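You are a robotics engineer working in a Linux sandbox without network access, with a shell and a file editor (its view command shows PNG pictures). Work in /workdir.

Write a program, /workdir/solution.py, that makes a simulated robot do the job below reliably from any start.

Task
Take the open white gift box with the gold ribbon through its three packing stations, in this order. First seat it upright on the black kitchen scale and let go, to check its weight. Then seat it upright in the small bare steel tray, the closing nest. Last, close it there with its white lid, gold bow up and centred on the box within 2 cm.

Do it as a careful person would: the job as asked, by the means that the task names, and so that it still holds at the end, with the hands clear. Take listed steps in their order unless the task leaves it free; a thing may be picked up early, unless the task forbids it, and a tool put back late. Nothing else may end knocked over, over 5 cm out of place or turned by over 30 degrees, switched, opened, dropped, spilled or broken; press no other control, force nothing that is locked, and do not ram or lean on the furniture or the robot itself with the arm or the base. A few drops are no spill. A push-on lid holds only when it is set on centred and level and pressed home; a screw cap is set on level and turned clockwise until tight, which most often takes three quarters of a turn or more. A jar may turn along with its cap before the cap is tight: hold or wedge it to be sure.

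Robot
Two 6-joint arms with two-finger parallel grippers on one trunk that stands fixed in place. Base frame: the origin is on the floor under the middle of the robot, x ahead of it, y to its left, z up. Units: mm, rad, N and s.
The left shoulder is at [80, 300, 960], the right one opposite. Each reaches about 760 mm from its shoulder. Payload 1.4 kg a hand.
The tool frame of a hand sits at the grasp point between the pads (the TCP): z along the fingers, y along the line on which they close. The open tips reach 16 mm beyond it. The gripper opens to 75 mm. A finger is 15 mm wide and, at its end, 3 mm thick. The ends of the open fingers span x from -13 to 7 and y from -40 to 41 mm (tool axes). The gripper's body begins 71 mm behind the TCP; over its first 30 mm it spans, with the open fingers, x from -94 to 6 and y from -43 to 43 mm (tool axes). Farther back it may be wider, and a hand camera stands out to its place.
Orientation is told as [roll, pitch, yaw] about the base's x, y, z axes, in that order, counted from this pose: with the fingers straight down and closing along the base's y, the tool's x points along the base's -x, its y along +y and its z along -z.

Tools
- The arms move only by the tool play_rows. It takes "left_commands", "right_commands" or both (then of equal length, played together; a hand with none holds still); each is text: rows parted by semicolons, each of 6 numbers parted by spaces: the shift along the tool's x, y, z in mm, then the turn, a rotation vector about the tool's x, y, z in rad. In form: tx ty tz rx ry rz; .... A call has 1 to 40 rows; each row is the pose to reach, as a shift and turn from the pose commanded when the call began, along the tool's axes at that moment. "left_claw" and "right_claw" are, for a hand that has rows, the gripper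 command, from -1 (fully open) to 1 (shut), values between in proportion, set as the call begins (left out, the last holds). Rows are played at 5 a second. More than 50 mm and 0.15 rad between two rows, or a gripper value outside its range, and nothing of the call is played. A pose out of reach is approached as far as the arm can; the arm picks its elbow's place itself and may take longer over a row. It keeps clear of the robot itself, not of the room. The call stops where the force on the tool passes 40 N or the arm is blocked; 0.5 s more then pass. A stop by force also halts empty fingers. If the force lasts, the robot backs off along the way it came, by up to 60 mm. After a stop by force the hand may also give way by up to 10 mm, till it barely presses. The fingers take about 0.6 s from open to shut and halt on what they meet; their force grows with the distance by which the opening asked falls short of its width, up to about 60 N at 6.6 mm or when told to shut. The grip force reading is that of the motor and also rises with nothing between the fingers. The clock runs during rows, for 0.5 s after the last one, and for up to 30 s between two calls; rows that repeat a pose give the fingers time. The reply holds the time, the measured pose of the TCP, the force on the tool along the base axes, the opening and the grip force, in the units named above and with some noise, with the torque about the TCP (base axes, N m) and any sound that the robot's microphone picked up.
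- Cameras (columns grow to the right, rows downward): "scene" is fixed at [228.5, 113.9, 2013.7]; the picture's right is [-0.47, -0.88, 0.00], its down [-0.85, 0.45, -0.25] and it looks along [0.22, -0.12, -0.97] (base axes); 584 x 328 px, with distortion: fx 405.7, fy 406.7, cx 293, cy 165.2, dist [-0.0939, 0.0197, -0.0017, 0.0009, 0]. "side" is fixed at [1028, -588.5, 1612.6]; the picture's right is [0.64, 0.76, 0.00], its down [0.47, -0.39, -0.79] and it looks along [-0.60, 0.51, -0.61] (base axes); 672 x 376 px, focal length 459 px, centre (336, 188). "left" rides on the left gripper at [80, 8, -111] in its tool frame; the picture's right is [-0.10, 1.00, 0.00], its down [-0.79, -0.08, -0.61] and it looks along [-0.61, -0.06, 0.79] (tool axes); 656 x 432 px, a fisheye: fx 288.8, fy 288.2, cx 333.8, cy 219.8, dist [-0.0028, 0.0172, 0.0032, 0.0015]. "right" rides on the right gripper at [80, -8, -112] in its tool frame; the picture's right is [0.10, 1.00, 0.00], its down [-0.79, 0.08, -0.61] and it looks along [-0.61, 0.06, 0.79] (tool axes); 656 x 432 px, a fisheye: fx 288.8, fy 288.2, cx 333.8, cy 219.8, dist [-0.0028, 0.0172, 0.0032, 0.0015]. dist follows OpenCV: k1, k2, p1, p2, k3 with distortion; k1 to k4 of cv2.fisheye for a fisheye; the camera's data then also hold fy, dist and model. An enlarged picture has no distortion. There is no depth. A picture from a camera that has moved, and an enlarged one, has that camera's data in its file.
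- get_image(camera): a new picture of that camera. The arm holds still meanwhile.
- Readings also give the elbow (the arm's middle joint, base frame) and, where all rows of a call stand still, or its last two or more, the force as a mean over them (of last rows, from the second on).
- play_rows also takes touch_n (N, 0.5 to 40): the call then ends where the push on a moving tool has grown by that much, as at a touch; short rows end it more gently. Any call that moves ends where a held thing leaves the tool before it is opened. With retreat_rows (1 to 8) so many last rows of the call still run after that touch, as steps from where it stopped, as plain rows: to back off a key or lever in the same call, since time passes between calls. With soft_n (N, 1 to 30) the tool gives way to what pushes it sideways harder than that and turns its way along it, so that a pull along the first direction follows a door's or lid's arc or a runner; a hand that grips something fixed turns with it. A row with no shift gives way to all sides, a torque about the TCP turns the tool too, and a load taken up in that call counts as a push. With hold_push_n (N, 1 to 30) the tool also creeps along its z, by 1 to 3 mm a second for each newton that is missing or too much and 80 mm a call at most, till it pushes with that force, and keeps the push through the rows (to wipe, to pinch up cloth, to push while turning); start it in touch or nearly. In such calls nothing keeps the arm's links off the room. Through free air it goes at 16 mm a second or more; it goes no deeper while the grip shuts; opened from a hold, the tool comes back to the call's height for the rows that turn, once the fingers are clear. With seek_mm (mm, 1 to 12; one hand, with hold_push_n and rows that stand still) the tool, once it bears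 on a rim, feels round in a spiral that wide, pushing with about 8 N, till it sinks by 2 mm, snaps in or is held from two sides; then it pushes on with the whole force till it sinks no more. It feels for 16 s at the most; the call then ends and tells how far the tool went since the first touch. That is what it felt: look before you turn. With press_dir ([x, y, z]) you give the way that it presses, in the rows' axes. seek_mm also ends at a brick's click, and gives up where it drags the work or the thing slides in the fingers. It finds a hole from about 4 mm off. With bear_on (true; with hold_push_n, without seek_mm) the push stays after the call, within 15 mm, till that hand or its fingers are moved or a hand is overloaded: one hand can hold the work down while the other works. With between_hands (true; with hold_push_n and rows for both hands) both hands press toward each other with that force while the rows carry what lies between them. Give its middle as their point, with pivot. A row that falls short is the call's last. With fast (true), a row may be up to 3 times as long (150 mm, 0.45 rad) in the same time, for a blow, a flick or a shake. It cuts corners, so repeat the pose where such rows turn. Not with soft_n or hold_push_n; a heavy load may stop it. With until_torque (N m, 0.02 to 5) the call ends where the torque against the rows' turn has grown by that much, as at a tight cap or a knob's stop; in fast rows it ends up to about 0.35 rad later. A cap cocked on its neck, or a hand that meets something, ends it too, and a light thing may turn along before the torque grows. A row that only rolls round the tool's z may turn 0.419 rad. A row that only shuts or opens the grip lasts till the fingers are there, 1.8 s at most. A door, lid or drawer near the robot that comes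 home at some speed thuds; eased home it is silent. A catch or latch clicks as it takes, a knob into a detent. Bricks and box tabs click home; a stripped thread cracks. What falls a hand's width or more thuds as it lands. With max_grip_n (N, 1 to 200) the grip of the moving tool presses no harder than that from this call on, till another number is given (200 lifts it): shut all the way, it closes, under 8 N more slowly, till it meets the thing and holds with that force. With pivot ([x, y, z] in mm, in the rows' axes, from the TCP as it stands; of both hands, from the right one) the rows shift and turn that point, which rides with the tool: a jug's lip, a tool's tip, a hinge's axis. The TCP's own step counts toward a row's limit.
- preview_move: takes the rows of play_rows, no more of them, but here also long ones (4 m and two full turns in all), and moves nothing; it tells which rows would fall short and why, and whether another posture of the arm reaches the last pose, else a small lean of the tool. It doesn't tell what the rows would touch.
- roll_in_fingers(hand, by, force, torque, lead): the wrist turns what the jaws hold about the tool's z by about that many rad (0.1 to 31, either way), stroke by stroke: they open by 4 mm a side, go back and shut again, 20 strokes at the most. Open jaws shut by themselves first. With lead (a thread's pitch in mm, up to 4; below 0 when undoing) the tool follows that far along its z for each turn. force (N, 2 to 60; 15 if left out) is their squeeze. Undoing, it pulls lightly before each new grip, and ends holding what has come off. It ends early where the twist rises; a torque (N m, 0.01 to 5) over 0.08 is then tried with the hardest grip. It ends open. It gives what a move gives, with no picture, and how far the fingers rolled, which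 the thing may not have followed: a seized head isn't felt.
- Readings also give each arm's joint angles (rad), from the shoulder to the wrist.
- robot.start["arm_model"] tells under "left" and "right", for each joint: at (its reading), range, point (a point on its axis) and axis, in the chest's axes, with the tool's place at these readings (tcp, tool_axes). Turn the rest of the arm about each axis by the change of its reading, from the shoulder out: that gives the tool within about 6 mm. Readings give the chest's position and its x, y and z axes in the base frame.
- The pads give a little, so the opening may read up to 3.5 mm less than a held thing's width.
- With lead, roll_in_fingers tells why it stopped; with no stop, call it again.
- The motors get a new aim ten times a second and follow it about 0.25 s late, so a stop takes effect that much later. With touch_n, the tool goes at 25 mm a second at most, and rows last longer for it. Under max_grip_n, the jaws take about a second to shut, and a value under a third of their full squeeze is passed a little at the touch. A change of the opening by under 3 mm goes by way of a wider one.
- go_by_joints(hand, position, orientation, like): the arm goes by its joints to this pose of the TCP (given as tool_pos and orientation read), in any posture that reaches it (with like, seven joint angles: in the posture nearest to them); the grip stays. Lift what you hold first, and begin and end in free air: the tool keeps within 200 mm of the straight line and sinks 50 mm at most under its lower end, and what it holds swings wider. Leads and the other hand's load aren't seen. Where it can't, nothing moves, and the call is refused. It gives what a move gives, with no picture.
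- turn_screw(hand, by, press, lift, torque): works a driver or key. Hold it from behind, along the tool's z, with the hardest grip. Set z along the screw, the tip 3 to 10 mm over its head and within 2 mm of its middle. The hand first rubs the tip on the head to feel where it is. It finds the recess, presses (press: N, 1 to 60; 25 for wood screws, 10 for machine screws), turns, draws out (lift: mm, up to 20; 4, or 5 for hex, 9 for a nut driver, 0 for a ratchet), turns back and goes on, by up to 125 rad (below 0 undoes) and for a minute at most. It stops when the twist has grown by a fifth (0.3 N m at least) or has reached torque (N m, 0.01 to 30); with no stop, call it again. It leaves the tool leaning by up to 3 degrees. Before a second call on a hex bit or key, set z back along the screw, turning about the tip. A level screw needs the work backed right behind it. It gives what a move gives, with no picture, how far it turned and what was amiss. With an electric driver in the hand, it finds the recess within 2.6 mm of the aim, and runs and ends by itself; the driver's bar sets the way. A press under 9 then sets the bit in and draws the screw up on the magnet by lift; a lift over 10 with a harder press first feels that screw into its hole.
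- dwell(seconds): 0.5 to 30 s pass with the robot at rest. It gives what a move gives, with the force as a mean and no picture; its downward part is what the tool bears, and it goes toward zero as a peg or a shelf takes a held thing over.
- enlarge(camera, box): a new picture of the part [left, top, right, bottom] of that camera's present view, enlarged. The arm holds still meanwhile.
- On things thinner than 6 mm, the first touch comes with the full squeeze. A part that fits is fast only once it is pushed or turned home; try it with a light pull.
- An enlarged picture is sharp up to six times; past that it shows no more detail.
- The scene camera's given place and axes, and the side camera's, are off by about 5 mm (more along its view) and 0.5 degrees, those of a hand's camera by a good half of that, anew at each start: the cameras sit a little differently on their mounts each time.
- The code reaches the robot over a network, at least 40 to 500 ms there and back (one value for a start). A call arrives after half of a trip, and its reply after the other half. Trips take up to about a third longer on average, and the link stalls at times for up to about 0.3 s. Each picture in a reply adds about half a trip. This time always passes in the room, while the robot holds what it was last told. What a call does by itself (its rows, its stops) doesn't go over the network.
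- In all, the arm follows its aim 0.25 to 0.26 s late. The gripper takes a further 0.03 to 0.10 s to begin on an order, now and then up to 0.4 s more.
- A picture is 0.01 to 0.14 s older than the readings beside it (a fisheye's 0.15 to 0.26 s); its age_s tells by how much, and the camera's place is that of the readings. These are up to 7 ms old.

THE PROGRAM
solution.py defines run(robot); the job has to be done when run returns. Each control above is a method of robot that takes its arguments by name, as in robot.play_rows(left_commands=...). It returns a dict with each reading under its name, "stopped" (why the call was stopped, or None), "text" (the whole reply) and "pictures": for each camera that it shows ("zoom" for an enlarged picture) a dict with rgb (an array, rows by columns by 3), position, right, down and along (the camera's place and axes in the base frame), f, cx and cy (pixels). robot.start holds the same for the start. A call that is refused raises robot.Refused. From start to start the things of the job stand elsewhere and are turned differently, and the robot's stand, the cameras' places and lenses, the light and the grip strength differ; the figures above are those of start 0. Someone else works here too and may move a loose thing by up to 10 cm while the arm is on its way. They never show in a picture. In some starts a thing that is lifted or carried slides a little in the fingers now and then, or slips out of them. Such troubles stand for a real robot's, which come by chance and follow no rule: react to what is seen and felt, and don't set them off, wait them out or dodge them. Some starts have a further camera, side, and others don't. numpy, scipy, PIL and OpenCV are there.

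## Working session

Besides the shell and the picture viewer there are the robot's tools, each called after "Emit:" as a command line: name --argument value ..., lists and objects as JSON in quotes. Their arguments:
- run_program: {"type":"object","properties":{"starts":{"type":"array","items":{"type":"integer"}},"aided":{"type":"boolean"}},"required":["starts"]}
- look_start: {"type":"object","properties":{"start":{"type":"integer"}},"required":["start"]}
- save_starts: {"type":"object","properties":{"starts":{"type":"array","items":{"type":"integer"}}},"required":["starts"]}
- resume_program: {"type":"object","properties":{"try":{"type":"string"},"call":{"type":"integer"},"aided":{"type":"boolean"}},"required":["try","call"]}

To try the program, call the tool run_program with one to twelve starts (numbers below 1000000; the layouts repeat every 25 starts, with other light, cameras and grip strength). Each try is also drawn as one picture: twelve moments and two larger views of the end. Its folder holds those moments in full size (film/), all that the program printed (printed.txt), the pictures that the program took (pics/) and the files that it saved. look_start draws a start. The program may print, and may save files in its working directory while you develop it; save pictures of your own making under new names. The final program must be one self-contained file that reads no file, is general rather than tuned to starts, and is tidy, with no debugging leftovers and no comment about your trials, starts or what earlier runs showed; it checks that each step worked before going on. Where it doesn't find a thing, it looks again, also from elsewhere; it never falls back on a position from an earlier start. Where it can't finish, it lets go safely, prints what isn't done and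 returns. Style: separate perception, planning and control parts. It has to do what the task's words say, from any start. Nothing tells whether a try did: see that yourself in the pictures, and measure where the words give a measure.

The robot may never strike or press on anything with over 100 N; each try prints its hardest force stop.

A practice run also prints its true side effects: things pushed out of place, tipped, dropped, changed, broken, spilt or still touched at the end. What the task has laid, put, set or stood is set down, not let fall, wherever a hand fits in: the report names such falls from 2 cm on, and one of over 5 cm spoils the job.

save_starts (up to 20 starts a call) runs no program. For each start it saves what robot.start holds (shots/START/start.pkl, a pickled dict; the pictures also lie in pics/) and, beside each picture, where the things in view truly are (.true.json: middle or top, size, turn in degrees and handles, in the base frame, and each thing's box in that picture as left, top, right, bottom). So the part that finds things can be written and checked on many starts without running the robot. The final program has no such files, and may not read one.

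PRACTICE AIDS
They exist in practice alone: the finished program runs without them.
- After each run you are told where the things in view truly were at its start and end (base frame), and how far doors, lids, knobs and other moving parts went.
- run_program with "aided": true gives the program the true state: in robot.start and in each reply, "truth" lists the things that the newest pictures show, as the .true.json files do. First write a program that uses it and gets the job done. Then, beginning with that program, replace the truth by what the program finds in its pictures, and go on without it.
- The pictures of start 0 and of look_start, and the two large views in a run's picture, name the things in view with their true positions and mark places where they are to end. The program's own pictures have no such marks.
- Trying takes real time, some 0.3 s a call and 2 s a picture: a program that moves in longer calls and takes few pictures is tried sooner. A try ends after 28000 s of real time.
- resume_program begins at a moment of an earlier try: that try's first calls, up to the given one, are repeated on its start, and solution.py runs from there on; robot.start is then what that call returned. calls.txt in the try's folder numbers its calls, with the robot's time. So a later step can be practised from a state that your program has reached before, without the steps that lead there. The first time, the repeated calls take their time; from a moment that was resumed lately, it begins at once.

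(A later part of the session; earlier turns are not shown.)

```bash
cd /workdir; cat src/h_job.py; cat dev/z_debug.py
```

```text
# ================================================================ the job

# ahead: the seat's offset along the base's x; clear: the height above the seat at which the thing
# clears the base's top; aim and fair: the misplacement (along and across the base) allowed before
# lowering and at the end.
Station = namedtuple('Station', 'thing base ahead clear aim fair words')
WEIGH = Station('box', 'scale', PAN_AHEAD, 0.0, (3.5, 3.0), (9, 8), 'weigh the box on the scale')
NEST = Station('box', 'tray', 0.0, TRAY_RIM - TRAY_FLOOR, (5.0, 1.5), (22, 3.8), 'seat the box in the tray')
CLOSE = Station('lid', 'box', 0.0, LID_OVERLAP + 2 * LID_HALF * HOOK_LEAN, (1.6, 1.6), (7, 7),
                'close the box with its lid')

HELD_OPENING = {'box': (1.2, 6.0), 'lid': (6.0, 40.0)}
GRIP_FORCE = 40
TRAVEL_GAP, HOVER_GAP = 34.0, 8.0
MOST_TROUBLES = 12


def seat_of(world, station, like=None):
    """The thing's seated pose on its base: the quarter turn nearest to like, or to its own pose."""
    rise = SUPPORTS[station.thing][station.base]
    seat = world[station.base].pose @ upright(station.ahead, 0, rise, 0)
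    yaw = yaw_of(world[station.thing].pose if like is None else like)
    return min(quarter_turns(seat), key=lambda option: abs(wrap(yaw_of(option) - yaw)))


def misplacement(world, station, goal):
    """How far the corners of the thing's foot lie off the goal, along and across the base."""
    corners = [BOX_HALF * (SIDES[k] + SIDES[k - 1]) for k in range(4)]
    off = carry_points(world[station.thing].pose, corners) - carry_points(goal, corners)
    return np.abs(off @ world[station.base].pose[:3, :2]).max(axis=0)


def is_seated(world, station, most_tilt=LEVEL):
    frame, seat = world[station.thing].pose, seat_of(world, station)
    return np.all(misplacement(world, station, seat) < station.fair) \
        and frame[2, 3] - seat[2, 3] < 7 and tilt_of(frame) < most_tilt


def check_sight(world, arm, name, shift=15, turning=4 * DEG, landmarks=True):
    if not world.sight(arm, name, shift, turning, landmarks):
        raise Trouble(f'the {arm.side} hand does not see the {name} where it was')


class Watcher:
    """An arm whose camera watches a station from the side, out of the way of the busy solids."""

    def __init__(self, world, station, arm, busy):
        self.world, self.station, self.arm = world, station, arm
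        seat = seat_of(world, station)
        self.lookout = plan_lookout(arm.chain, arm.mount, np.r_[seat[:2, 3], BENCH_Z + 65], busy,
                                    world.solids() + thing_solids(station.thing, seat),
                                    world.scene.pose[:3, 3])

    def post(self):
        self.arm.move(self.lookout, speed=150)
        self.arm.grip(OPEN, 2)
        check_sight(self.world, self.arm, self.station.base)

    def watch(self, guess, reach_mm, may_be_hidden=False):
        name, base = self.station.thing, self.station.base
        thing_seen, base_seen = self.world.track(name, guess, base, self.arm, reach_mm)
        if not base_seen:
            raise Trouble(f'the {base} is not where it was')
        if not thing_seen and not may_be_hidden:
            raise Trouble(f'the {name} is not where it should be')


class Transfer:
    """One thing taken to its seat: one arm carries it while the other watches."""

    def __init__(self, world, station):
        self.world, self.station, self.name = world, station, station.thing
        start, seat = world[self.name].pose, seat_of(world, station)
        others = world.solids(but=[self.name])
        lowest = max(start[2, 3], seat[2, 3] + station.clear, BENCH_Z + SCALE_TOP) + TRAVEL_GAP
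        lift_z = travel_height(self.name, start, seat, lowest, others)
        chains = {side: arm.chain for side, arm in world.arms.items()}
        for self.plan in plan_moves(chains, self.name, start, quarter_turns(seat), lift_z, others):
            self.holder = world.arms[self.plan.side]
            self.grasp, self.origin = self.plan.grasp, start @ self.plan.skew
            other_arm = world.arms['left' if self.plan.side == 'right' else 'right']
            self.watcher = Watcher(world, station, other_arm, self.swept_solids())
            if self.watcher.lookout is not None:
                break
        else:
            raise Trouble(f'the arms cannot take the {self.name} to the {station.base}')
        self.easing = Easing(self.holder, difference(self.above(station.clear + 1),
                                                     self.above(station.clear))[:3])
        self.reaching = False

    def run(self):
        try:
            self.watcher.post()
            self.pick()
            self.carry()
            self.set_down()
        except Trouble:
            self.put_back()
            raise
        finally:
            self.let_go()
        self.watcher.watch(self.world[self.name].pose, 8)
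        debug('done', self)
        if not is_seated(self.world, self.station):
            raise Trouble(f'the {self.name} does not sit right on the {self.station.base}')

    # ---- where things are

    def above(self, height):
        return over_seat(seat_of(self.world, self.station, self.plan.goal), self.plan.corner, height)

    def height(self):
        return self.world[self.name].pose[2, 3] - self.above(0)[2, 3]

    def entry(self):
        return self.above(self.plan.lift_z - self.above(0)[2, 3])

    def held_pose(self):
        return self.holder.tool @ inverse(self.grasp)

    def way(self, start, end):
        """Tool poses that carry the thing at its travel height from over start to end."""
        start = lifted(start, self.plan.lift_z)
        return [frame @ self.grasp for frame in (start, *between(start, end, 3))]

    def swept_solids(self):
        chain = self.holder.chain
        tools = self.way(self.origin, self.entry()) + [backed(self.origin @ self.grasp, 110, 25)]
        return [solid for tool, angles in zip(tools, chain.solve(tools)[0])
                for solid in hand_solids(tool) + chain.link_solids(angles)]

    def deviation(self):
        """How far the thing is off its way down: sideways at its corners, and in lean."""
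        goal = self.above(self.height())
        return misplacement(self.world, self.station, goal), tilt_of(inverse(goal) @ self.world[self.name].pose)

    # ---- checks

    def holds(self):
        low, high = HELD_OPENING[self.name]
        return self.holder.claw == SHUT and low < self.holder.opening < high

    def check_grip(self):
        if not self.holds():
            raise Trouble(f'the {self.name} is not in the fingers')

    def watch_held(self, reach_mm, may_be_hidden=False):
        """See where the held thing is, and from that how it now sits in the fingers."""
        self.check_grip()
        self.watcher.watch(self.held_pose(), reach_mm, may_be_hidden)
        self.grasp = inverse(self.world[self.name].pose) @ self.holder.tool
        debug('watch', self)

    # ---- steps

    def pick(self):
        """Close in on the thing in three stages, looking after each, and grip it."""
        world, arm = self.world, self.holder
        far = backed(self.origin @ self.grasp, 110, 25)
        arm.move(arm.chain.raised(far, BENCH_Z + 190), far, speed=130)
        check_sight(world, arm, self.name)
        self.origin = world[self.name].pose @ self.plan.skew
        goal = self.origin @ self.grasp
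        self.reaching = True
        arm.hoist(backed(goal, 55, 10), speed=80)
        check_sight(world, arm, self.name, 5, 1.5 * DEG, landmarks=False)
        arm.hoist(shifted(goal, UP * 2), speed=50)
        check_sight(world, arm, self.name, 3, 1 * DEG, landmarks=False)
        arm.settle(goal)
        debug('at grasp', self)
        self.grasp = inverse(self.origin) @ arm.tool
        arm.grip(SHUT, 7, max_grip_n=GRIP_FORCE)
        debug('gripped', self)
        self.check_grip()

    def carry(self):
        """Lift the thing, see how it hangs, and take it to a place high over its seat."""
        self.holder.rise(self.plan.lift_z - self.origin[2, 3] + 100 * np.sin(tilt_of(self.origin)))
        self.watch_held(14, may_be_hidden=True)
        if self.station is CLOSE and not is_seated(self.world, NEST):
            raise Trouble('the box is no longer seated in the tray')
        self.holder.hoist(*self.way(self.held_pose(), self.entry()), speed=80)
        self.check_grip()
        self.easing.go(self.above(self.station.clear + TRAVEL_GAP - 10) @ self.grasp)
        self.watch_held(14)

    def align(self):
        """Bring the thing onto its way down, just clear of the base; each try widens the aim a little."""
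        for tries in range(10):
            off, lean = self.deviation()
            low = self.height() < self.station.clear + HOVER_GAP + 8
            if low and max(*(off / self.station.aim), lean / (1.2 * DEG)) < 1 + 0.1 * tries:
                return
            gap = HOVER_GAP + 6 * (off.max() > 7 or lean > 3 * DEG)
            self.easing.go(self.above(self.station.clear + gap) @ self.grasp)
            self.watch_held(6)
        raise Trouble(f'the {self.name} cannot be lined up with the {self.station.base}')

    def lower(self):
        """Lower the thing in short steps until it bears on its seat. Tells whether it got there."""
        for _ in range(7):
            before = self.height()
            last = before < 12
            aim = -5 if last else max(before - 20, 4)
            heights = np.linspace(before, aim, int(abs(before - aim) / 4) + 2)[1:]
            self.holder.follow([self.above(height) @ self.grasp for height in heights])
            self.watch_held(5)
            if last:
                return is_seated(self.world, self.station, most_tilt=3 * DEG)
            blocked = self.height() > aim + 8 or self.deviation()[1] > 3.5 * DEG
            if blocked and self.height() > 10:
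                break
        return False

    def set_down(self):
        for _ in range(5):
            self.align()
            if self.lower():
                return
            self.holder.rise(self.station.clear + HOVER_GAP - self.height())
            self.watch_held(8)
            self.easing.go(self.above(self.station.clear + HOVER_GAP + 6) @ self.grasp)
            self.watch_held(8)
        raise Trouble(f'the {self.name} does not go down onto the {self.station.base}')

    def put_back(self):
        """Stand a thing that is still in the fingers where it last stood freely, or else where it is."""
        arm = self.holder
        if not self.holds():
            return
        places = quarter_turns(self.world.homes[self.name])
        margins = arm.chain.solve([lifted(place, self.plan.lift_z) @ self.grasp for place in places])[1]
        turns = [abs(wrap(yaw_of(place) - yaw_of(self.origin))) for place in places]
        place = places[np.argmax(np.minimum(margins, 0.1) - 0.02 * np.array(turns))]
        try:
            arm.rise(self.plan.lift_z - self.held_pose()[2, 3])
            arm.hoist(*self.way(self.held_pose(), lifted(place, self.plan.lift_z)), speed=70)
        except Trouble:
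            place = self.world.stood(self.name, self.held_pose())
        if self.holds():
            arm.move(place @ self.grasp, speed=40)
            arm.settle(shifted(place, -UP * 3) @ self.grasp)

    def let_go(self):
        arm = self.holder
        if arm.claw == SHUT:
            arm.relax()
            arm.grip(-0.3, 5)
            arm.claw = OPEN
        if self.reaching:
            arm.move(backed(arm.tool, 50, 30), speed=60)
        arm.rest()


class Job:
    def __init__(self, robot):
        self.arms = {side: Arm(robot, side) for side in ('left', 'right')}
        self.world = World(robot, self.arms)
        self.other_cameras = [name for name in robot.start['pictures'] if name == 'side']
        self.undone = [WEIGH, NEST, CLOSE]

    def rest(self):
        for arm in self.arms.values():
            arm.rest()

    def find(self, name):
        """Look for a thing from above, and failing that from the side and with each hand."""
        world = self.world
        if world.look_for(name) or any(world.search(name, world.picture(camera))
                                       for camera in self.other_cameras):
            return
        for arm in self.arms.values():
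            for tool in arm.chain.search_poses():
                arm.move(tool, speed=150)
                view = world.picture(arm.side)
                arm.rest()
                if world.search(name, view):
                    return
        raise Trouble(f'the {name} is not to be seen')

    def survey(self):
        for name in ('scale', 'tray', 'box', 'lid'):
            self.find(name)
        self.world.calibrate()

    def box_is_covered(self):
        return self.world['lid'].pose[2, 3] > BENCH_Z + BOX_HEIGHT / 2

    def look_again(self, station):
        """Bring the bench up to date for a station; a box under its lid keeps its last place."""
        self.find(station.thing)
        if not (station is CLOSE and self.box_is_covered()):
            self.find(station.base)
        for name in KINDS:
            if name not in (station.thing, station.base):
                self.world.look_for(name)

    def inspect(self, station):
        """Look from the side at a thing that seems to be seated already."""
        for arm, other in (self.arms.values(), reversed(self.arms.values())):
            watcher = Watcher(self.world, station, arm, other.solids)
            if watcher.lookout is not None:
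                watcher.post()
                watcher.watch(self.world[station.thing].pose, 10)
                arm.rest()
                return

    def is_done(self, station):
        return is_seated(self.world, station) and (station is not CLOSE or is_seated(self.world, NEST))

    def advance(self):
        station = self.undone[0]
        self.look_again(station)
        if station is CLOSE and not is_seated(self.world, NEST) and not self.box_is_covered():
            self.undone.insert(0, NEST)
            raise Trouble('the box is no longer seated in the tray')
        if self.is_done(station):
            self.inspect(station)
        if not self.is_done(station):
            Transfer(self.world, station).run()
        self.rest()
        if self.is_done(station):
            self.undone.pop(0)
        else:
            raise Trouble('the closed box does not sit right in the tray')

    def run(self):
        troubles = 0
        while self.undone and troubles < MOST_TROUBLES:
            try:
                self.rest()
                if not self.world.calibrated:
                    self.survey()
                self.advance()
            except Trouble as trouble:
                troubles += 1
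                print(f'Trouble: {trouble}.')
                debug_say(trouble)
        if self.undone:
            print('Not done: ' + '; '.join(station.words for station in self.undone) + '.')


def run(robot):
    Job(robot).run()


# ---------------------------------------------------------------- development wrapper
import os as _os, pickle as _pickle, time as _time, traceback as _tb
np.set_printoptions(precision=2, suppress=True, linewidth=200)
_LOG = open('debug.txt', 'w'); _STATE = {'n': 0, 'last': {}, 'truth': {}, 'fits': [], 'plays': []}
_TN = {'box': 'gift box', 'lid': 'box lid', 'tray': 'drip tray', 'scale': 'kitchen scale'}
def _say(*a):
    print(f"[{_STATE['n']}]", *a, file=_LOG); _LOG.flush()
def _desc(T): return f"{T[:3,3].round(1)} y{yaw_of(T)/DEG:.1f} l{(np.array([-T[1,2],T[0,2]])/DEG).round(1)}"
def debug(tag, tr):
    arm, name = tr.holder, tr.name
    L = _STATE['last']; t = _STATE['truth'].get(_TN[name]); d = difference(arm.reading, arm.command)
    _say(tag, name, _desc(tr.world[name].pose), 'off', tr.deviation()[0].round(1), 'h', round(tr.height(), 1), _STATE.pop('shares', ''),
         '| T', (t['centre'], t['yaw'], t['tilt'], t['foot_top_z'][0]) if t else None,
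         '| lag', d[:3].round(1), 'w', arm.opening, 'g', tr.grasp[:3, 3].round(0), round(np.arccos(-tr.grasp[2, 2]) / DEG, 1))
def debug_shares(shares, n): _STATE['shares'] = f'{np.round(shares, 2)}x{n}'
def debug_say(t): _say('TROUBLE', t, _STATE.pop('shares', ''))
def debug_play(arm): _STATE['plays'].append((_STATE['n'], arm.side, arm.command.copy(), arm.reading.copy(), arm.angles.copy(), _STATE['last'].get(arm.side + '_contact_force')))
class _Proxy:
    def __init__(s, r): s._r = r; s.start = r.start; s.Refused = r.Refused
    def __getattr__(s, n):
        f = getattr(s._r, n)
        def g(**k):
            _STATE['n'] += 1
            r = f(**k)
            if 'time' in r: _STATE['last'] = r
            for t in r.get('truth') or []:
                if 'centre' in t: _STATE['truth'][t['name']] = t
            if r.get('stopped'): _say('STOPPED', r['stopped'])
            extra = [l for l in r['text'].split('\n') if n == 'play_rows' and not l.startswith(('left_', 'right_', 'time', 'chest', 'left joints', 'right joints'))]
            if extra and not r.get('stopped'): _say('TEXT', extra)
            return r
        return g
_fit0 = World.fit
def _draw(view, things, hidden):
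    im = np.ascontiguousarray(view.rgb[..., ::-1]).astype(np.uint8)
    for t in things:
        for m in match_thing(view, t, 2, hidden):
            e, s, P = misfit(m)
            for a, w, ee, ss in zip(view.project(P), m.weights, e, s):
                c = (0, 0, 255) if w == 0 else ((0, 200, 0) if abs(ee) < max(1, 1.2 * np.linalg.norm(ss)) else (255, 0, 255))
                cv2.circle(im, tuple(np.rint(a * 16).astype(int).tolist()), 16, c, -1, cv2.LINE_AA, 4)
    return im
_view0 = View.__init__
def _view1(s, picture, camera):
    _view0(s, picture, camera); s.n = _STATE['n']
View.__init__ = _view1
def _fit1(s, pairs, reach, *a, **k):
    bodies = {id(b): b for v, t in pairs for b in (v.camera, t)}
    before = {i: (b.pose.copy(), b.guess.copy(), b.doubt.copy()) for i, b in bodies.items()}
    known = {n: t.pose.copy() for n, t in s.things.items()}
    r = _fit0(s, pairs, reach, *a, **k)
    _STATE['fits'].append(dict(pairs=[(v.n, id(v.camera), id(t), t.edges.__name__) for v, t in pairs], before=before,
        after={i: (b.pose.copy(), b.spread.copy()) for i, b in bodies.items()}, reach=reach, known=known, result=r,
        arms=[tuple(x) for a_ in s.arms.values() for x in a_.solids]))
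    for v in {id(v): v for v, t in pairs}.values():
        cv2.imwrite(f'fit_{v.n:03d}.jpg', _draw(v, [t for w, t in pairs if w is v], s.hidden), [1, 88])
    return r
World.fit = _fit1
_sight0 = World.sight
def _sight1(s, arm, name, *a, **k):
    n0 = len(_STATE['fits']); r = _sight0(s, arm, name, *a, **k)
    _say('sight', arm.side, name, r, 'tries', len(_STATE['fits']) - n0, _STATE.pop('shares', [np.round(f['result'][0], 2) for f in _STATE['fits'][n0:]]), 'shift', arm.shift.round(1), 'twist', (turn_vector(arm.twist) / DEG).round(1))
    return r
World.sight = _sight1
_confirm0 = World.confirm
def _confirm1(s, name, guess, *a, **k):
    n0 = len(_STATE['fits']); r = _confirm0(s, name, guess, *a, **k)
    _say('confirm', name, r, [round(float(f['result'][0]), 2) for f in _STATE['fits'][n0:]][1::2], _desc(s[name].pose if r else guess))
    return r
World.confirm = _confirm1
_run0 = run
def run(robot):
    t0 = _time.time()
    try: _run0(_Proxy(robot))
    except Exception:
        _say(_tb.format_exc()); print(_tb.format_exc()[-600:])
    _say('real time', round(_time.time() - t0))
    _pickle.dump(_STATE['fits'], open('fits.pkl', 'wb')); _pickle.dump(_STATE['plays'], open('plays.pkl', 'wb'))
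```

Emit:
run_program --starts '[11,14,9,13,16,12]' --aided true

```text
start 11: the program ran to its end; ended at 190 s after 139 calls; force stops 0; side effects: none; picture: runs/013_start11/film.png
truly, at the start (base frame, mm): gift box middle [565.0, 399.0, 958.0], turned -23.0 degrees; kitchen scale pan top [628.0, 150.0, 928.0], turned -90.0 degrees; drip tray top [587.0, -68.0, 912.0], turned -177.0 degrees; box lid middle [604.0, -253.0, 936.0], turned -52.0 degrees; kitchen scale tare button middle [524.0, 95.0, 929.0], slid to -0.0 (shut 0.0, open 2.0); kitchen scale middle [610.0, 150.0, 919.0], turned -90.0 degrees; label drawer middle [637.0, 180.0, 829.0], slid to 0.0 (shut 0.0, open 300.0); drip tray middle [587.0, -65.0, 915.0], turned -177.0 degrees; tool drawer middle [637.0, -580.0, 829.0], slid to 0.0 (shut 0.0, open 300.0)
truly, at the end (base frame, mm): gift box middle [592.0, -65.0, 962.0], turned -87.0 degrees; kitchen scale pan top [628.0, 150.0, 928.0], turned -90.0 degrees; drip tray top [587.0, -68.0, 912.0], turned -177.0 degrees; box lid middle [592.0, -65.0, 1011.0], turned 3.0 degrees
truly, parts that move: kitchen scale tare button slides from 0 (shut) to 2 (open) mm: -0 at the start, -0 to -0 on the way, -0 at the end; label drawer slides from 0 (shut) to 300 (open) mm: 0 at the start, 0 to 0 on the way, 0 at the end; tool drawer slides from 0 (shut) to 300 (open) mm: 0 at the start, 0 to 0 on the way, 0 at the end; thermometer key slides from 0 (shut) to 2 (open) mm: -0 at the start, -0 to -0 on the way, -0 at the end

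start 14: the program ran to its end; ended at 189 s after 107 calls; force stops 0; side effects: none; picture: runs/013_start14/film.png
truly, at the start (base frame, mm): gift box middle [524.0, 152.0, 958.0], turned -44.0 degrees; kitchen scale pan top [628.0, -50.0, 928.0], turned -90.0 degrees; drip tray top [563.0, -274.0, 912.0], turned -12.0 degrees; box lid middle [565.0, -485.0, 936.0], turned 16.0 degrees; drip tray middle [562.0, -277.0, 915.0], turned -12.0 degrees; kitchen scale tare button middle [524.0, -105.0, 929.0], slid to -0.0 (shut 0.0, open 2.0); thermometer key middle [750.0, 362.0, 924.0], slid to -0.0 (shut 0.0, open 2.0); probe thermometer middle [750.0, 460.0, 917.0], turned -90.0 degrees; kitchen scale middle [610.0, -50.0, 919.0], turned -90.0 degrees; label drawer middle [637.0, -20.0, 829.0], slid to 0.0 (shut 0.0, open 300.0); wick drawer middle [637.0, 670.0, 829.0], slid to 0.0 (shut 0.0, open 300.0)
truly, at the end (base frame, mm): gift box middle [524.0, 152.0, 958.0], turned -44.0 degrees; kitchen scale pan top [628.0, -50.0, 928.0], turned -90.0 degrees; drip tray top [563.0, -274.0, 912.0], turned -12.0 degrees; box lid middle [565.0, -485.0, 936.0], turned 16.0 degrees; thermometer key middle [750.0, 362.0, 924.0], slid to -0.0 (shut 0.0, open 2.0); probe thermometer middle [750.0, 460.0, 917.0], turned -90.0 degrees; kitchen scale middle [610.0, -50.0, 919.0], turned -90.0 degrees; drip tray middle [562.0, -277.0, 915.0], turned -12.0 degrees; kitchen scale tare button middle [524.0, -105.0, 929.0], slid to -0.0 (shut 0.0, open 2.0); label drawer middle [637.0, -20.0, 829.0], slid to 0.0 (shut 0.0, open 300.0)
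truly, parts that move: kitchen scale tare button slides from 0 (shut) to 2 (open) mm: -0 at the start, -0 to -0 on the way, -0 at the end; thermometer key slides from 0 (shut) to 2 (open) mm: -0 at the start, -0 to -0 on the way, -0 at the end; label drawer slides from 0 (shut) to 300 (open) mm: 0 at the start, 0 to 0 on the way, 0 at the end; wick drawer slides from 0 (shut) to 300 (open) mm: 0 at the start, 0 to 0 on the way, 0 at the end
Trouble: the left hand does not see the scale where it was.
Trouble: the left hand does not see the scale where it was.
Trouble: the left hand does not see the scale where it was.
Trouble: the left hand does not see the scale where it was.
Trouble: the left hand does not see the scale where it was.
Trouble: the left hand does not see the scale where it was.
Trouble: the left hand does not see the scale where it was.
Trouble: the left hand does not see the scale where it was.
Trouble: the left hand does not see the scale where it was.
Trouble: the left hand does not see the scale where it was.
Trouble: the left hand does not see the scale where it was.
Trouble: the left hand does not see the scale where it was.
Not done: weigh the box on the scale; seat the box in the tray; close the box with its lid.

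start 9: the program ran to its end; ended at 235 s after 141 calls; force stops 0; side effects: none; picture: runs/013_start9/film.png
truly, at the start (base frame, mm): gift box middle [649.0, 352.0, 958.0], turned -35.0 degrees; kitchen scale pan top [628.0, 150.0, 928.0], turned -90.0 degrees; drip tray top [573.0, -38.0, 912.0], turned -11.0 degrees; box lid middle [521.0, -249.0, 936.0], turned 114.0 degrees; kitchen scale tare button middle [524.0, 95.0, 929.0], slid to -0.0 (shut 0.0, open 2.0); kitchen scale middle [610.0, 150.0, 919.0], turned -90.0 degrees; label drawer middle [637.0, 180.0, 829.0], slid to 0.0 (shut 0.0, open 300.0); drip tray middle [572.0, -41.0, 915.0], turned -11.0 degrees; tool drawer middle [637.0, -580.0, 829.0], slid to 0.0 (shut 0.0, open 300.0)
truly, at the end (base frame, mm): gift box middle [582.0, -42.0, 962.0], turned -100.0 degrees; kitchen scale pan top [628.0, 150.0, 928.0], turned -90.0 degrees; drip tray top [573.0, -38.0, 912.0], turned -10.0 degrees; box lid middle [582.0, -43.0, 1011.0], turned 170.0 degrees
truly, parts that move: kitchen scale tare button slides from 0 (shut) to 2 (open) mm: -0 at the start, -0 to -0 on the way, -0 at the end; label drawer slides from 0 (shut) to 300 (open) mm: 0 at the start, 0 to 0 on the way, 0 at the end; tool drawer slides from 0 (shut) to 300 (open) mm: 0 at the start, 0 to 0 on the way, 0 at the end; thermometer key slides from 0 (shut) to 2 (open) mm: -0 at the start, -0 to -0 on the way, -0 at the end

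start 13: the program ran to its end; ended at 181 s after 138 calls; force stops 0; side effects: none; picture: runs/013_start13/film.png
truly, at the start (base frame, mm): gift box middle [606.0, 390.0, 958.0], turned 41.0 degrees; kitchen scale pan top [578.0, 200.0, 928.0], turned -90.0 degrees; drip tray top [525.0, -21.0, 912.0], turned 33.0 degrees; box lid middle [539.0, -276.0, 936.0], turned 16.0 degrees; kitchen scale tare button middle [474.0, 145.0, 929.0], slid to -0.0 (shut 0.0, open 2.0); kitchen scale middle [560.0, 200.0, 919.0], turned -90.0 degrees; label drawer middle [587.0, 230.0, 829.0], slid to 0.0 (shut 0.0, open 300.0); drip tray middle [527.0, -24.0, 915.0], turned 33.0 degrees; tool drawer middle [587.0, -530.0, 829.0], slid to 0.0 (shut 0.0, open 300.0)
truly, at the end (base frame, mm): gift box middle [532.0, -23.0, 962.0], turned -58.0 degrees; kitchen scale pan top [578.0, 200.0, 928.0], turned -90.0 degrees; drip tray top [526.0, -22.0, 912.0], turned 32.0 degrees; box lid middle [532.0, -24.0, 1011.0], turned 32.0 degrees; kitchen scale tare button middle [474.0, 145.0, 929.0], slid to -0.0 (shut 0.0, open 2.0); kitchen scale middle [560.0, 200.0, 919.0], turned -90.0 degrees
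truly, parts that move: kitchen scale tare button slides from 0 (shut) to 2 (open) mm: -0 at the start, -0 to -0 on the way, -0 at the end; label drawer slides from 0 (shut) to 300 (open) mm: 0 at the start, 0 to 0 on the way, 0 at the end; tool drawer slides from 0 (shut) to 300 (open) mm: 0 at the start, 0 to 0 on the way, 0 at the end; dial turns from 0 (shut) to 355 (open) degrees: 0 at the start, 0 to 0 on the way, 0 at the end; thermometer key slides from 0 (shut) to 2 (open) mm: -0 at the start, -0 to -0 on the way, -0 at the end

start 16: the program ran to its end; ended at 526 s after 377 calls; force stops 0; side effects: none; picture: runs/013_start16/film.png
truly, at the start (base frame, mm): gift box middle [504.0, 351.0, 958.0], turned 105.0 degrees; kitchen scale pan top [578.0, 150.0, 928.0], turned -90.0 degrees; drip tray top [507.0, -58.0, 912.0], turned 154.0 degrees; box lid middle [468.0, -321.0, 936.0], turned 46.0 degrees; tool drawer middle [587.0, -580.0, 829.0], slid to 0.0 (shut 0.0, open 300.0)
truly, at the end (base frame, mm): gift box middle [537.0, -46.0, 962.0], turned 65.0 degrees; kitchen scale pan top [578.0, 150.0, 928.0], turned -90.0 degrees; drip tray top [527.0, -45.0, 912.0], turned 154.0 degrees; box lid middle [465.0, -322.0, 936.0], turned 49.0 degrees; kitchen scale tare button middle [474.0, 95.0, 929.0], slid to -0.0 (shut 0.0, open 2.0); kitchen scale middle [560.0, 150.0, 919.0], turned -90.0 degrees; drip tray middle [528.0, -42.0, 915.0], turned 154.0 degrees; label drawer middle [587.0, 180.0, 829.0], slid to 0.0 (shut 0.0, open 300.0); curled label strip middle [732.0, -69.0, 927.0], turned -91.0 degrees
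truly, parts that move: tool drawer slides from 0 (shut) to 300 (open) mm: 0 at the start, 0 to 0 on the way, 0 at the end; kitchen scale tare button slides from 0 (shut) to 2 (open) mm: -0 at the start, -0 to -0 on the way, -0 at the end; label drawer slides from 0 (shut) to 300 (open) mm: 0 at the start, 0 to 0 on the way, 0 at the end; thermometer key slides from 0 (shut) to 2 (open) mm: -0 at the start, -0 to -0 on the way, -0 at the end
Trouble: the box does not sit right on the tray.
Trouble: the box is not where it was.
Trouble: the lid does not go down onto the box.
Trouble: the box is no longer seated in the tray.
Trouble: the left hand does not see the tray where it was.
Trouble: the left hand does not see the tray where it was.
Trouble: the left hand does not see the tray where it was.
Trouble: the left hand does not see the tray where it was.
Trouble: the left hand does not see the tray where it was.
Trouble: the left hand does not see the tray where it was.
Trouble: the left hand does not see the tray where it was.
Trouble: the left hand does not see the tray where it was.
Not done: seat the box in the tray; close the box with its lid.

start 12: the program ran to its end; ended at 223 s after 135 calls; force stops 0; side effects: none; picture: runs/013_start12/film.png
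truly, at the start (base frame, mm): gift box middle [617.0, 340.0, 958.0], turned -120.0 degrees; kitchen scale pan top [578.0, 150.0, 928.0], turned -90.0 degrees; drip tray top [553.0, -35.0, 912.0], turned -179.0 degrees; box lid middle [460.0, -230.0, 936.0], turned -154.0 degrees; kitchen scale tare button middle [474.0, 95.0, 929.0], slid to -0.0 (shut 0.0, open 2.0); kitchen scale middle [560.0, 150.0, 919.0], turned -90.0 degrees; label drawer middle [587.0, 180.0, 829.0], slid to 0.0 (shut 0.0, open 300.0); tool drawer middle [587.0, -580.0, 829.0], slid to 0.0 (shut 0.0, open 300.0); drip tray middle [553.0, -32.0, 915.0], turned -179.0 degrees
truly, at the end (base frame, mm): gift box middle [556.0, -31.0, 962.0], turned -89.0 degrees; kitchen scale pan top [578.0, 150.0, 928.0], turned -90.0 degrees; drip tray top [553.0, -35.0, 912.0], turned -179.0 degrees; box lid middle [556.0, -32.0, 1011.0], turned -179.0 degrees; kitchen scale tare button middle [474.0, 95.0, 929.0], slid to -0.0 (shut 0.0, open 2.0)
truly, parts that move: kitchen scale tare button slides from 0 (shut) to 2 (open) mm: -0 at the start, -0 to -0 on the way, -0 at the end; label drawer slides from 0 (shut) to 300 (open) mm: 0 at the start, 0 to 0 on the way, 0 at the end; tool drawer slides from 0 (shut) to 300 (open) mm: 0 at the start, 0 to 0 on the way, 0 at the end; thermometer key slides from 0 (shut) to 2 (open) mm: -0 at the start, -0 to -0 on the way, -0 at the end
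```

```bash
cd /workdir; cat dev/show.sh; head -30 runs/013_start14/debug.txt | cut -c1-220; ls runs/013_start14 | head -40
```

```text
show () 
{ 
    grep -v 'confirm .* True' runs/$1/debug.txt | grep -v 'stops so far' | awk -v a=$2 -v b=$3 '{n=substr($1,2)+0; if(n>=a&&n<=b)print}' | sed 's/  */ /g; s/watch //' | cut -c1-200
}
[6] confirm scale True [1.0] [610.2 -57.6 906.6] y-0.6 l[-0. -0.]
[8] confirm tray True [1.0] [ 559.2 -283.7  911.7] y166.8 l[-0.  0.]
[10] confirm box True [0.96] [527.1 143.3 915.8] y45.7 l[0. 0.]
[12] confirm lid True [0.93] [ 559.5 -490.3  915.3] y14.9 l[-0.  0.]
[13] confirm box True [0.98] [529.5 147.  910. ] y45.7 l[ 0. -0.]
[14] confirm scale True [0.98] [612.5 -54.9 910. ] y-0.6 l[-0.  0.]
[15] confirm lid True [0.93] [ 562.  -487.8  910. ] y14.9 l[-0. -0.]
[16] confirm tray True [1.0] [ 561.8 -280.4  910. ] y166.8 l[0. 0.]
[19] sight left scale False tries 9 [0.4  0.49 1.   0.92]x0 shift [0. 0. 0.] twist [0. 0. 0.]
[19] TROUBLE the left hand does not see the scale where it was 
[21] confirm box True [0.98] [529.5 147.  910. ] y45.7 l[ 0. -0.]
[22] confirm scale True [0.98] [612.5 -54.9 910. ] y-0.6 l[-0.  0.]
[23] confirm lid True [0.93] [ 562.  -487.8  910. ] y14.9 l[-0. -0.]
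[24] confirm tray True [1.0] [ 561.8 -280.4  910. ] y166.8 l[0. 0.]
[27] sight left scale False tries 9 [0.4  0.45 1.   0.9 ]x0 shift [0. 0. 0.] twist [0. 0. 0.]
[27] TROUBLE the left hand does not see the scale where it was 
[29] confirm box True [0.98] [529.5 147.  910. ] y45.7 l[ 0. -0.]
[30] confirm scale True [0.98] [612.5 -54.8 910. ] y-0.7 l[-0.  0.]
[31] confirm lid True [0.93] [ 562.  -487.8  910. ] y14.9 l[-0. -0.]
[32] confirm tray True [1.0] [ 561.8 -280.4  910. ] y166.8 l[0. 0.]
[35] sight left scale False tries 9 [0.4  0.41 1.   0.9 ]x0 shift [0. 0. 0.] twist [0. 0. 0.]
[35] TROUBLE the left hand does not see the scale where it was 
[37] confirm box True [0.98] [529.5 147.  910. ] y45.7 l[ 0. -0.]
[38] confirm scale True [0.98] [612.5 -54.9 910. ] y-0.6 l[-0.  0.]
[39] confirm lid True [0.93] [ 562.  -487.8  910. ] y14.9 l[-0. -0.]
[40] confirm tray True [1.0] [ 561.8 -280.4  910. ] y166.8 l[0. 0.]
[43] sight left scale False tries 9 [0.4  0.46 1.   1.  ]x0 shift [0. 0. 0.] twist [0. 0. 0.]
[43] TROUBLE the left hand does not see the scale where it was 
[45] confirm box True [0.98] [529.5 147.  910. ] y45.7 l[ 0. -0.]
[46] confirm scale True [0.98] [612.5 -54.9 910. ] y-0.6 l[-0.  0.]
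calls.txt
debug.txt
film
film.png
fit_006.jpg
fit_008.jpg
fit_010.jpg
fit_012.jpg
fit_013.jpg
fit_014.jpg
fit_015.jpg
fit_016.jpg
fit_019.jpg
fit_021.jpg
fit_022.jpg
fit_023.jpg
fit_024.jpg
fit_027.jpg
fit_029.jpg
fit_030.jpg
fit_031.jpg
fit_032.jpg
fit_035.jpg
fit_037.jpg
fit_038.jpg
fit_039.jpg
fit_040.jpg
fit_043.jpg
fit_045.jpg
fit_046.jpg
fit_047.jpg
fit_048.jpg
fit_051.jpg
fit_053.jpg
fit_054.jpg
fit_055.jpg
fit_056.jpg
fit_059.jpg
fit_061.jpg
fit_062.jpg
```

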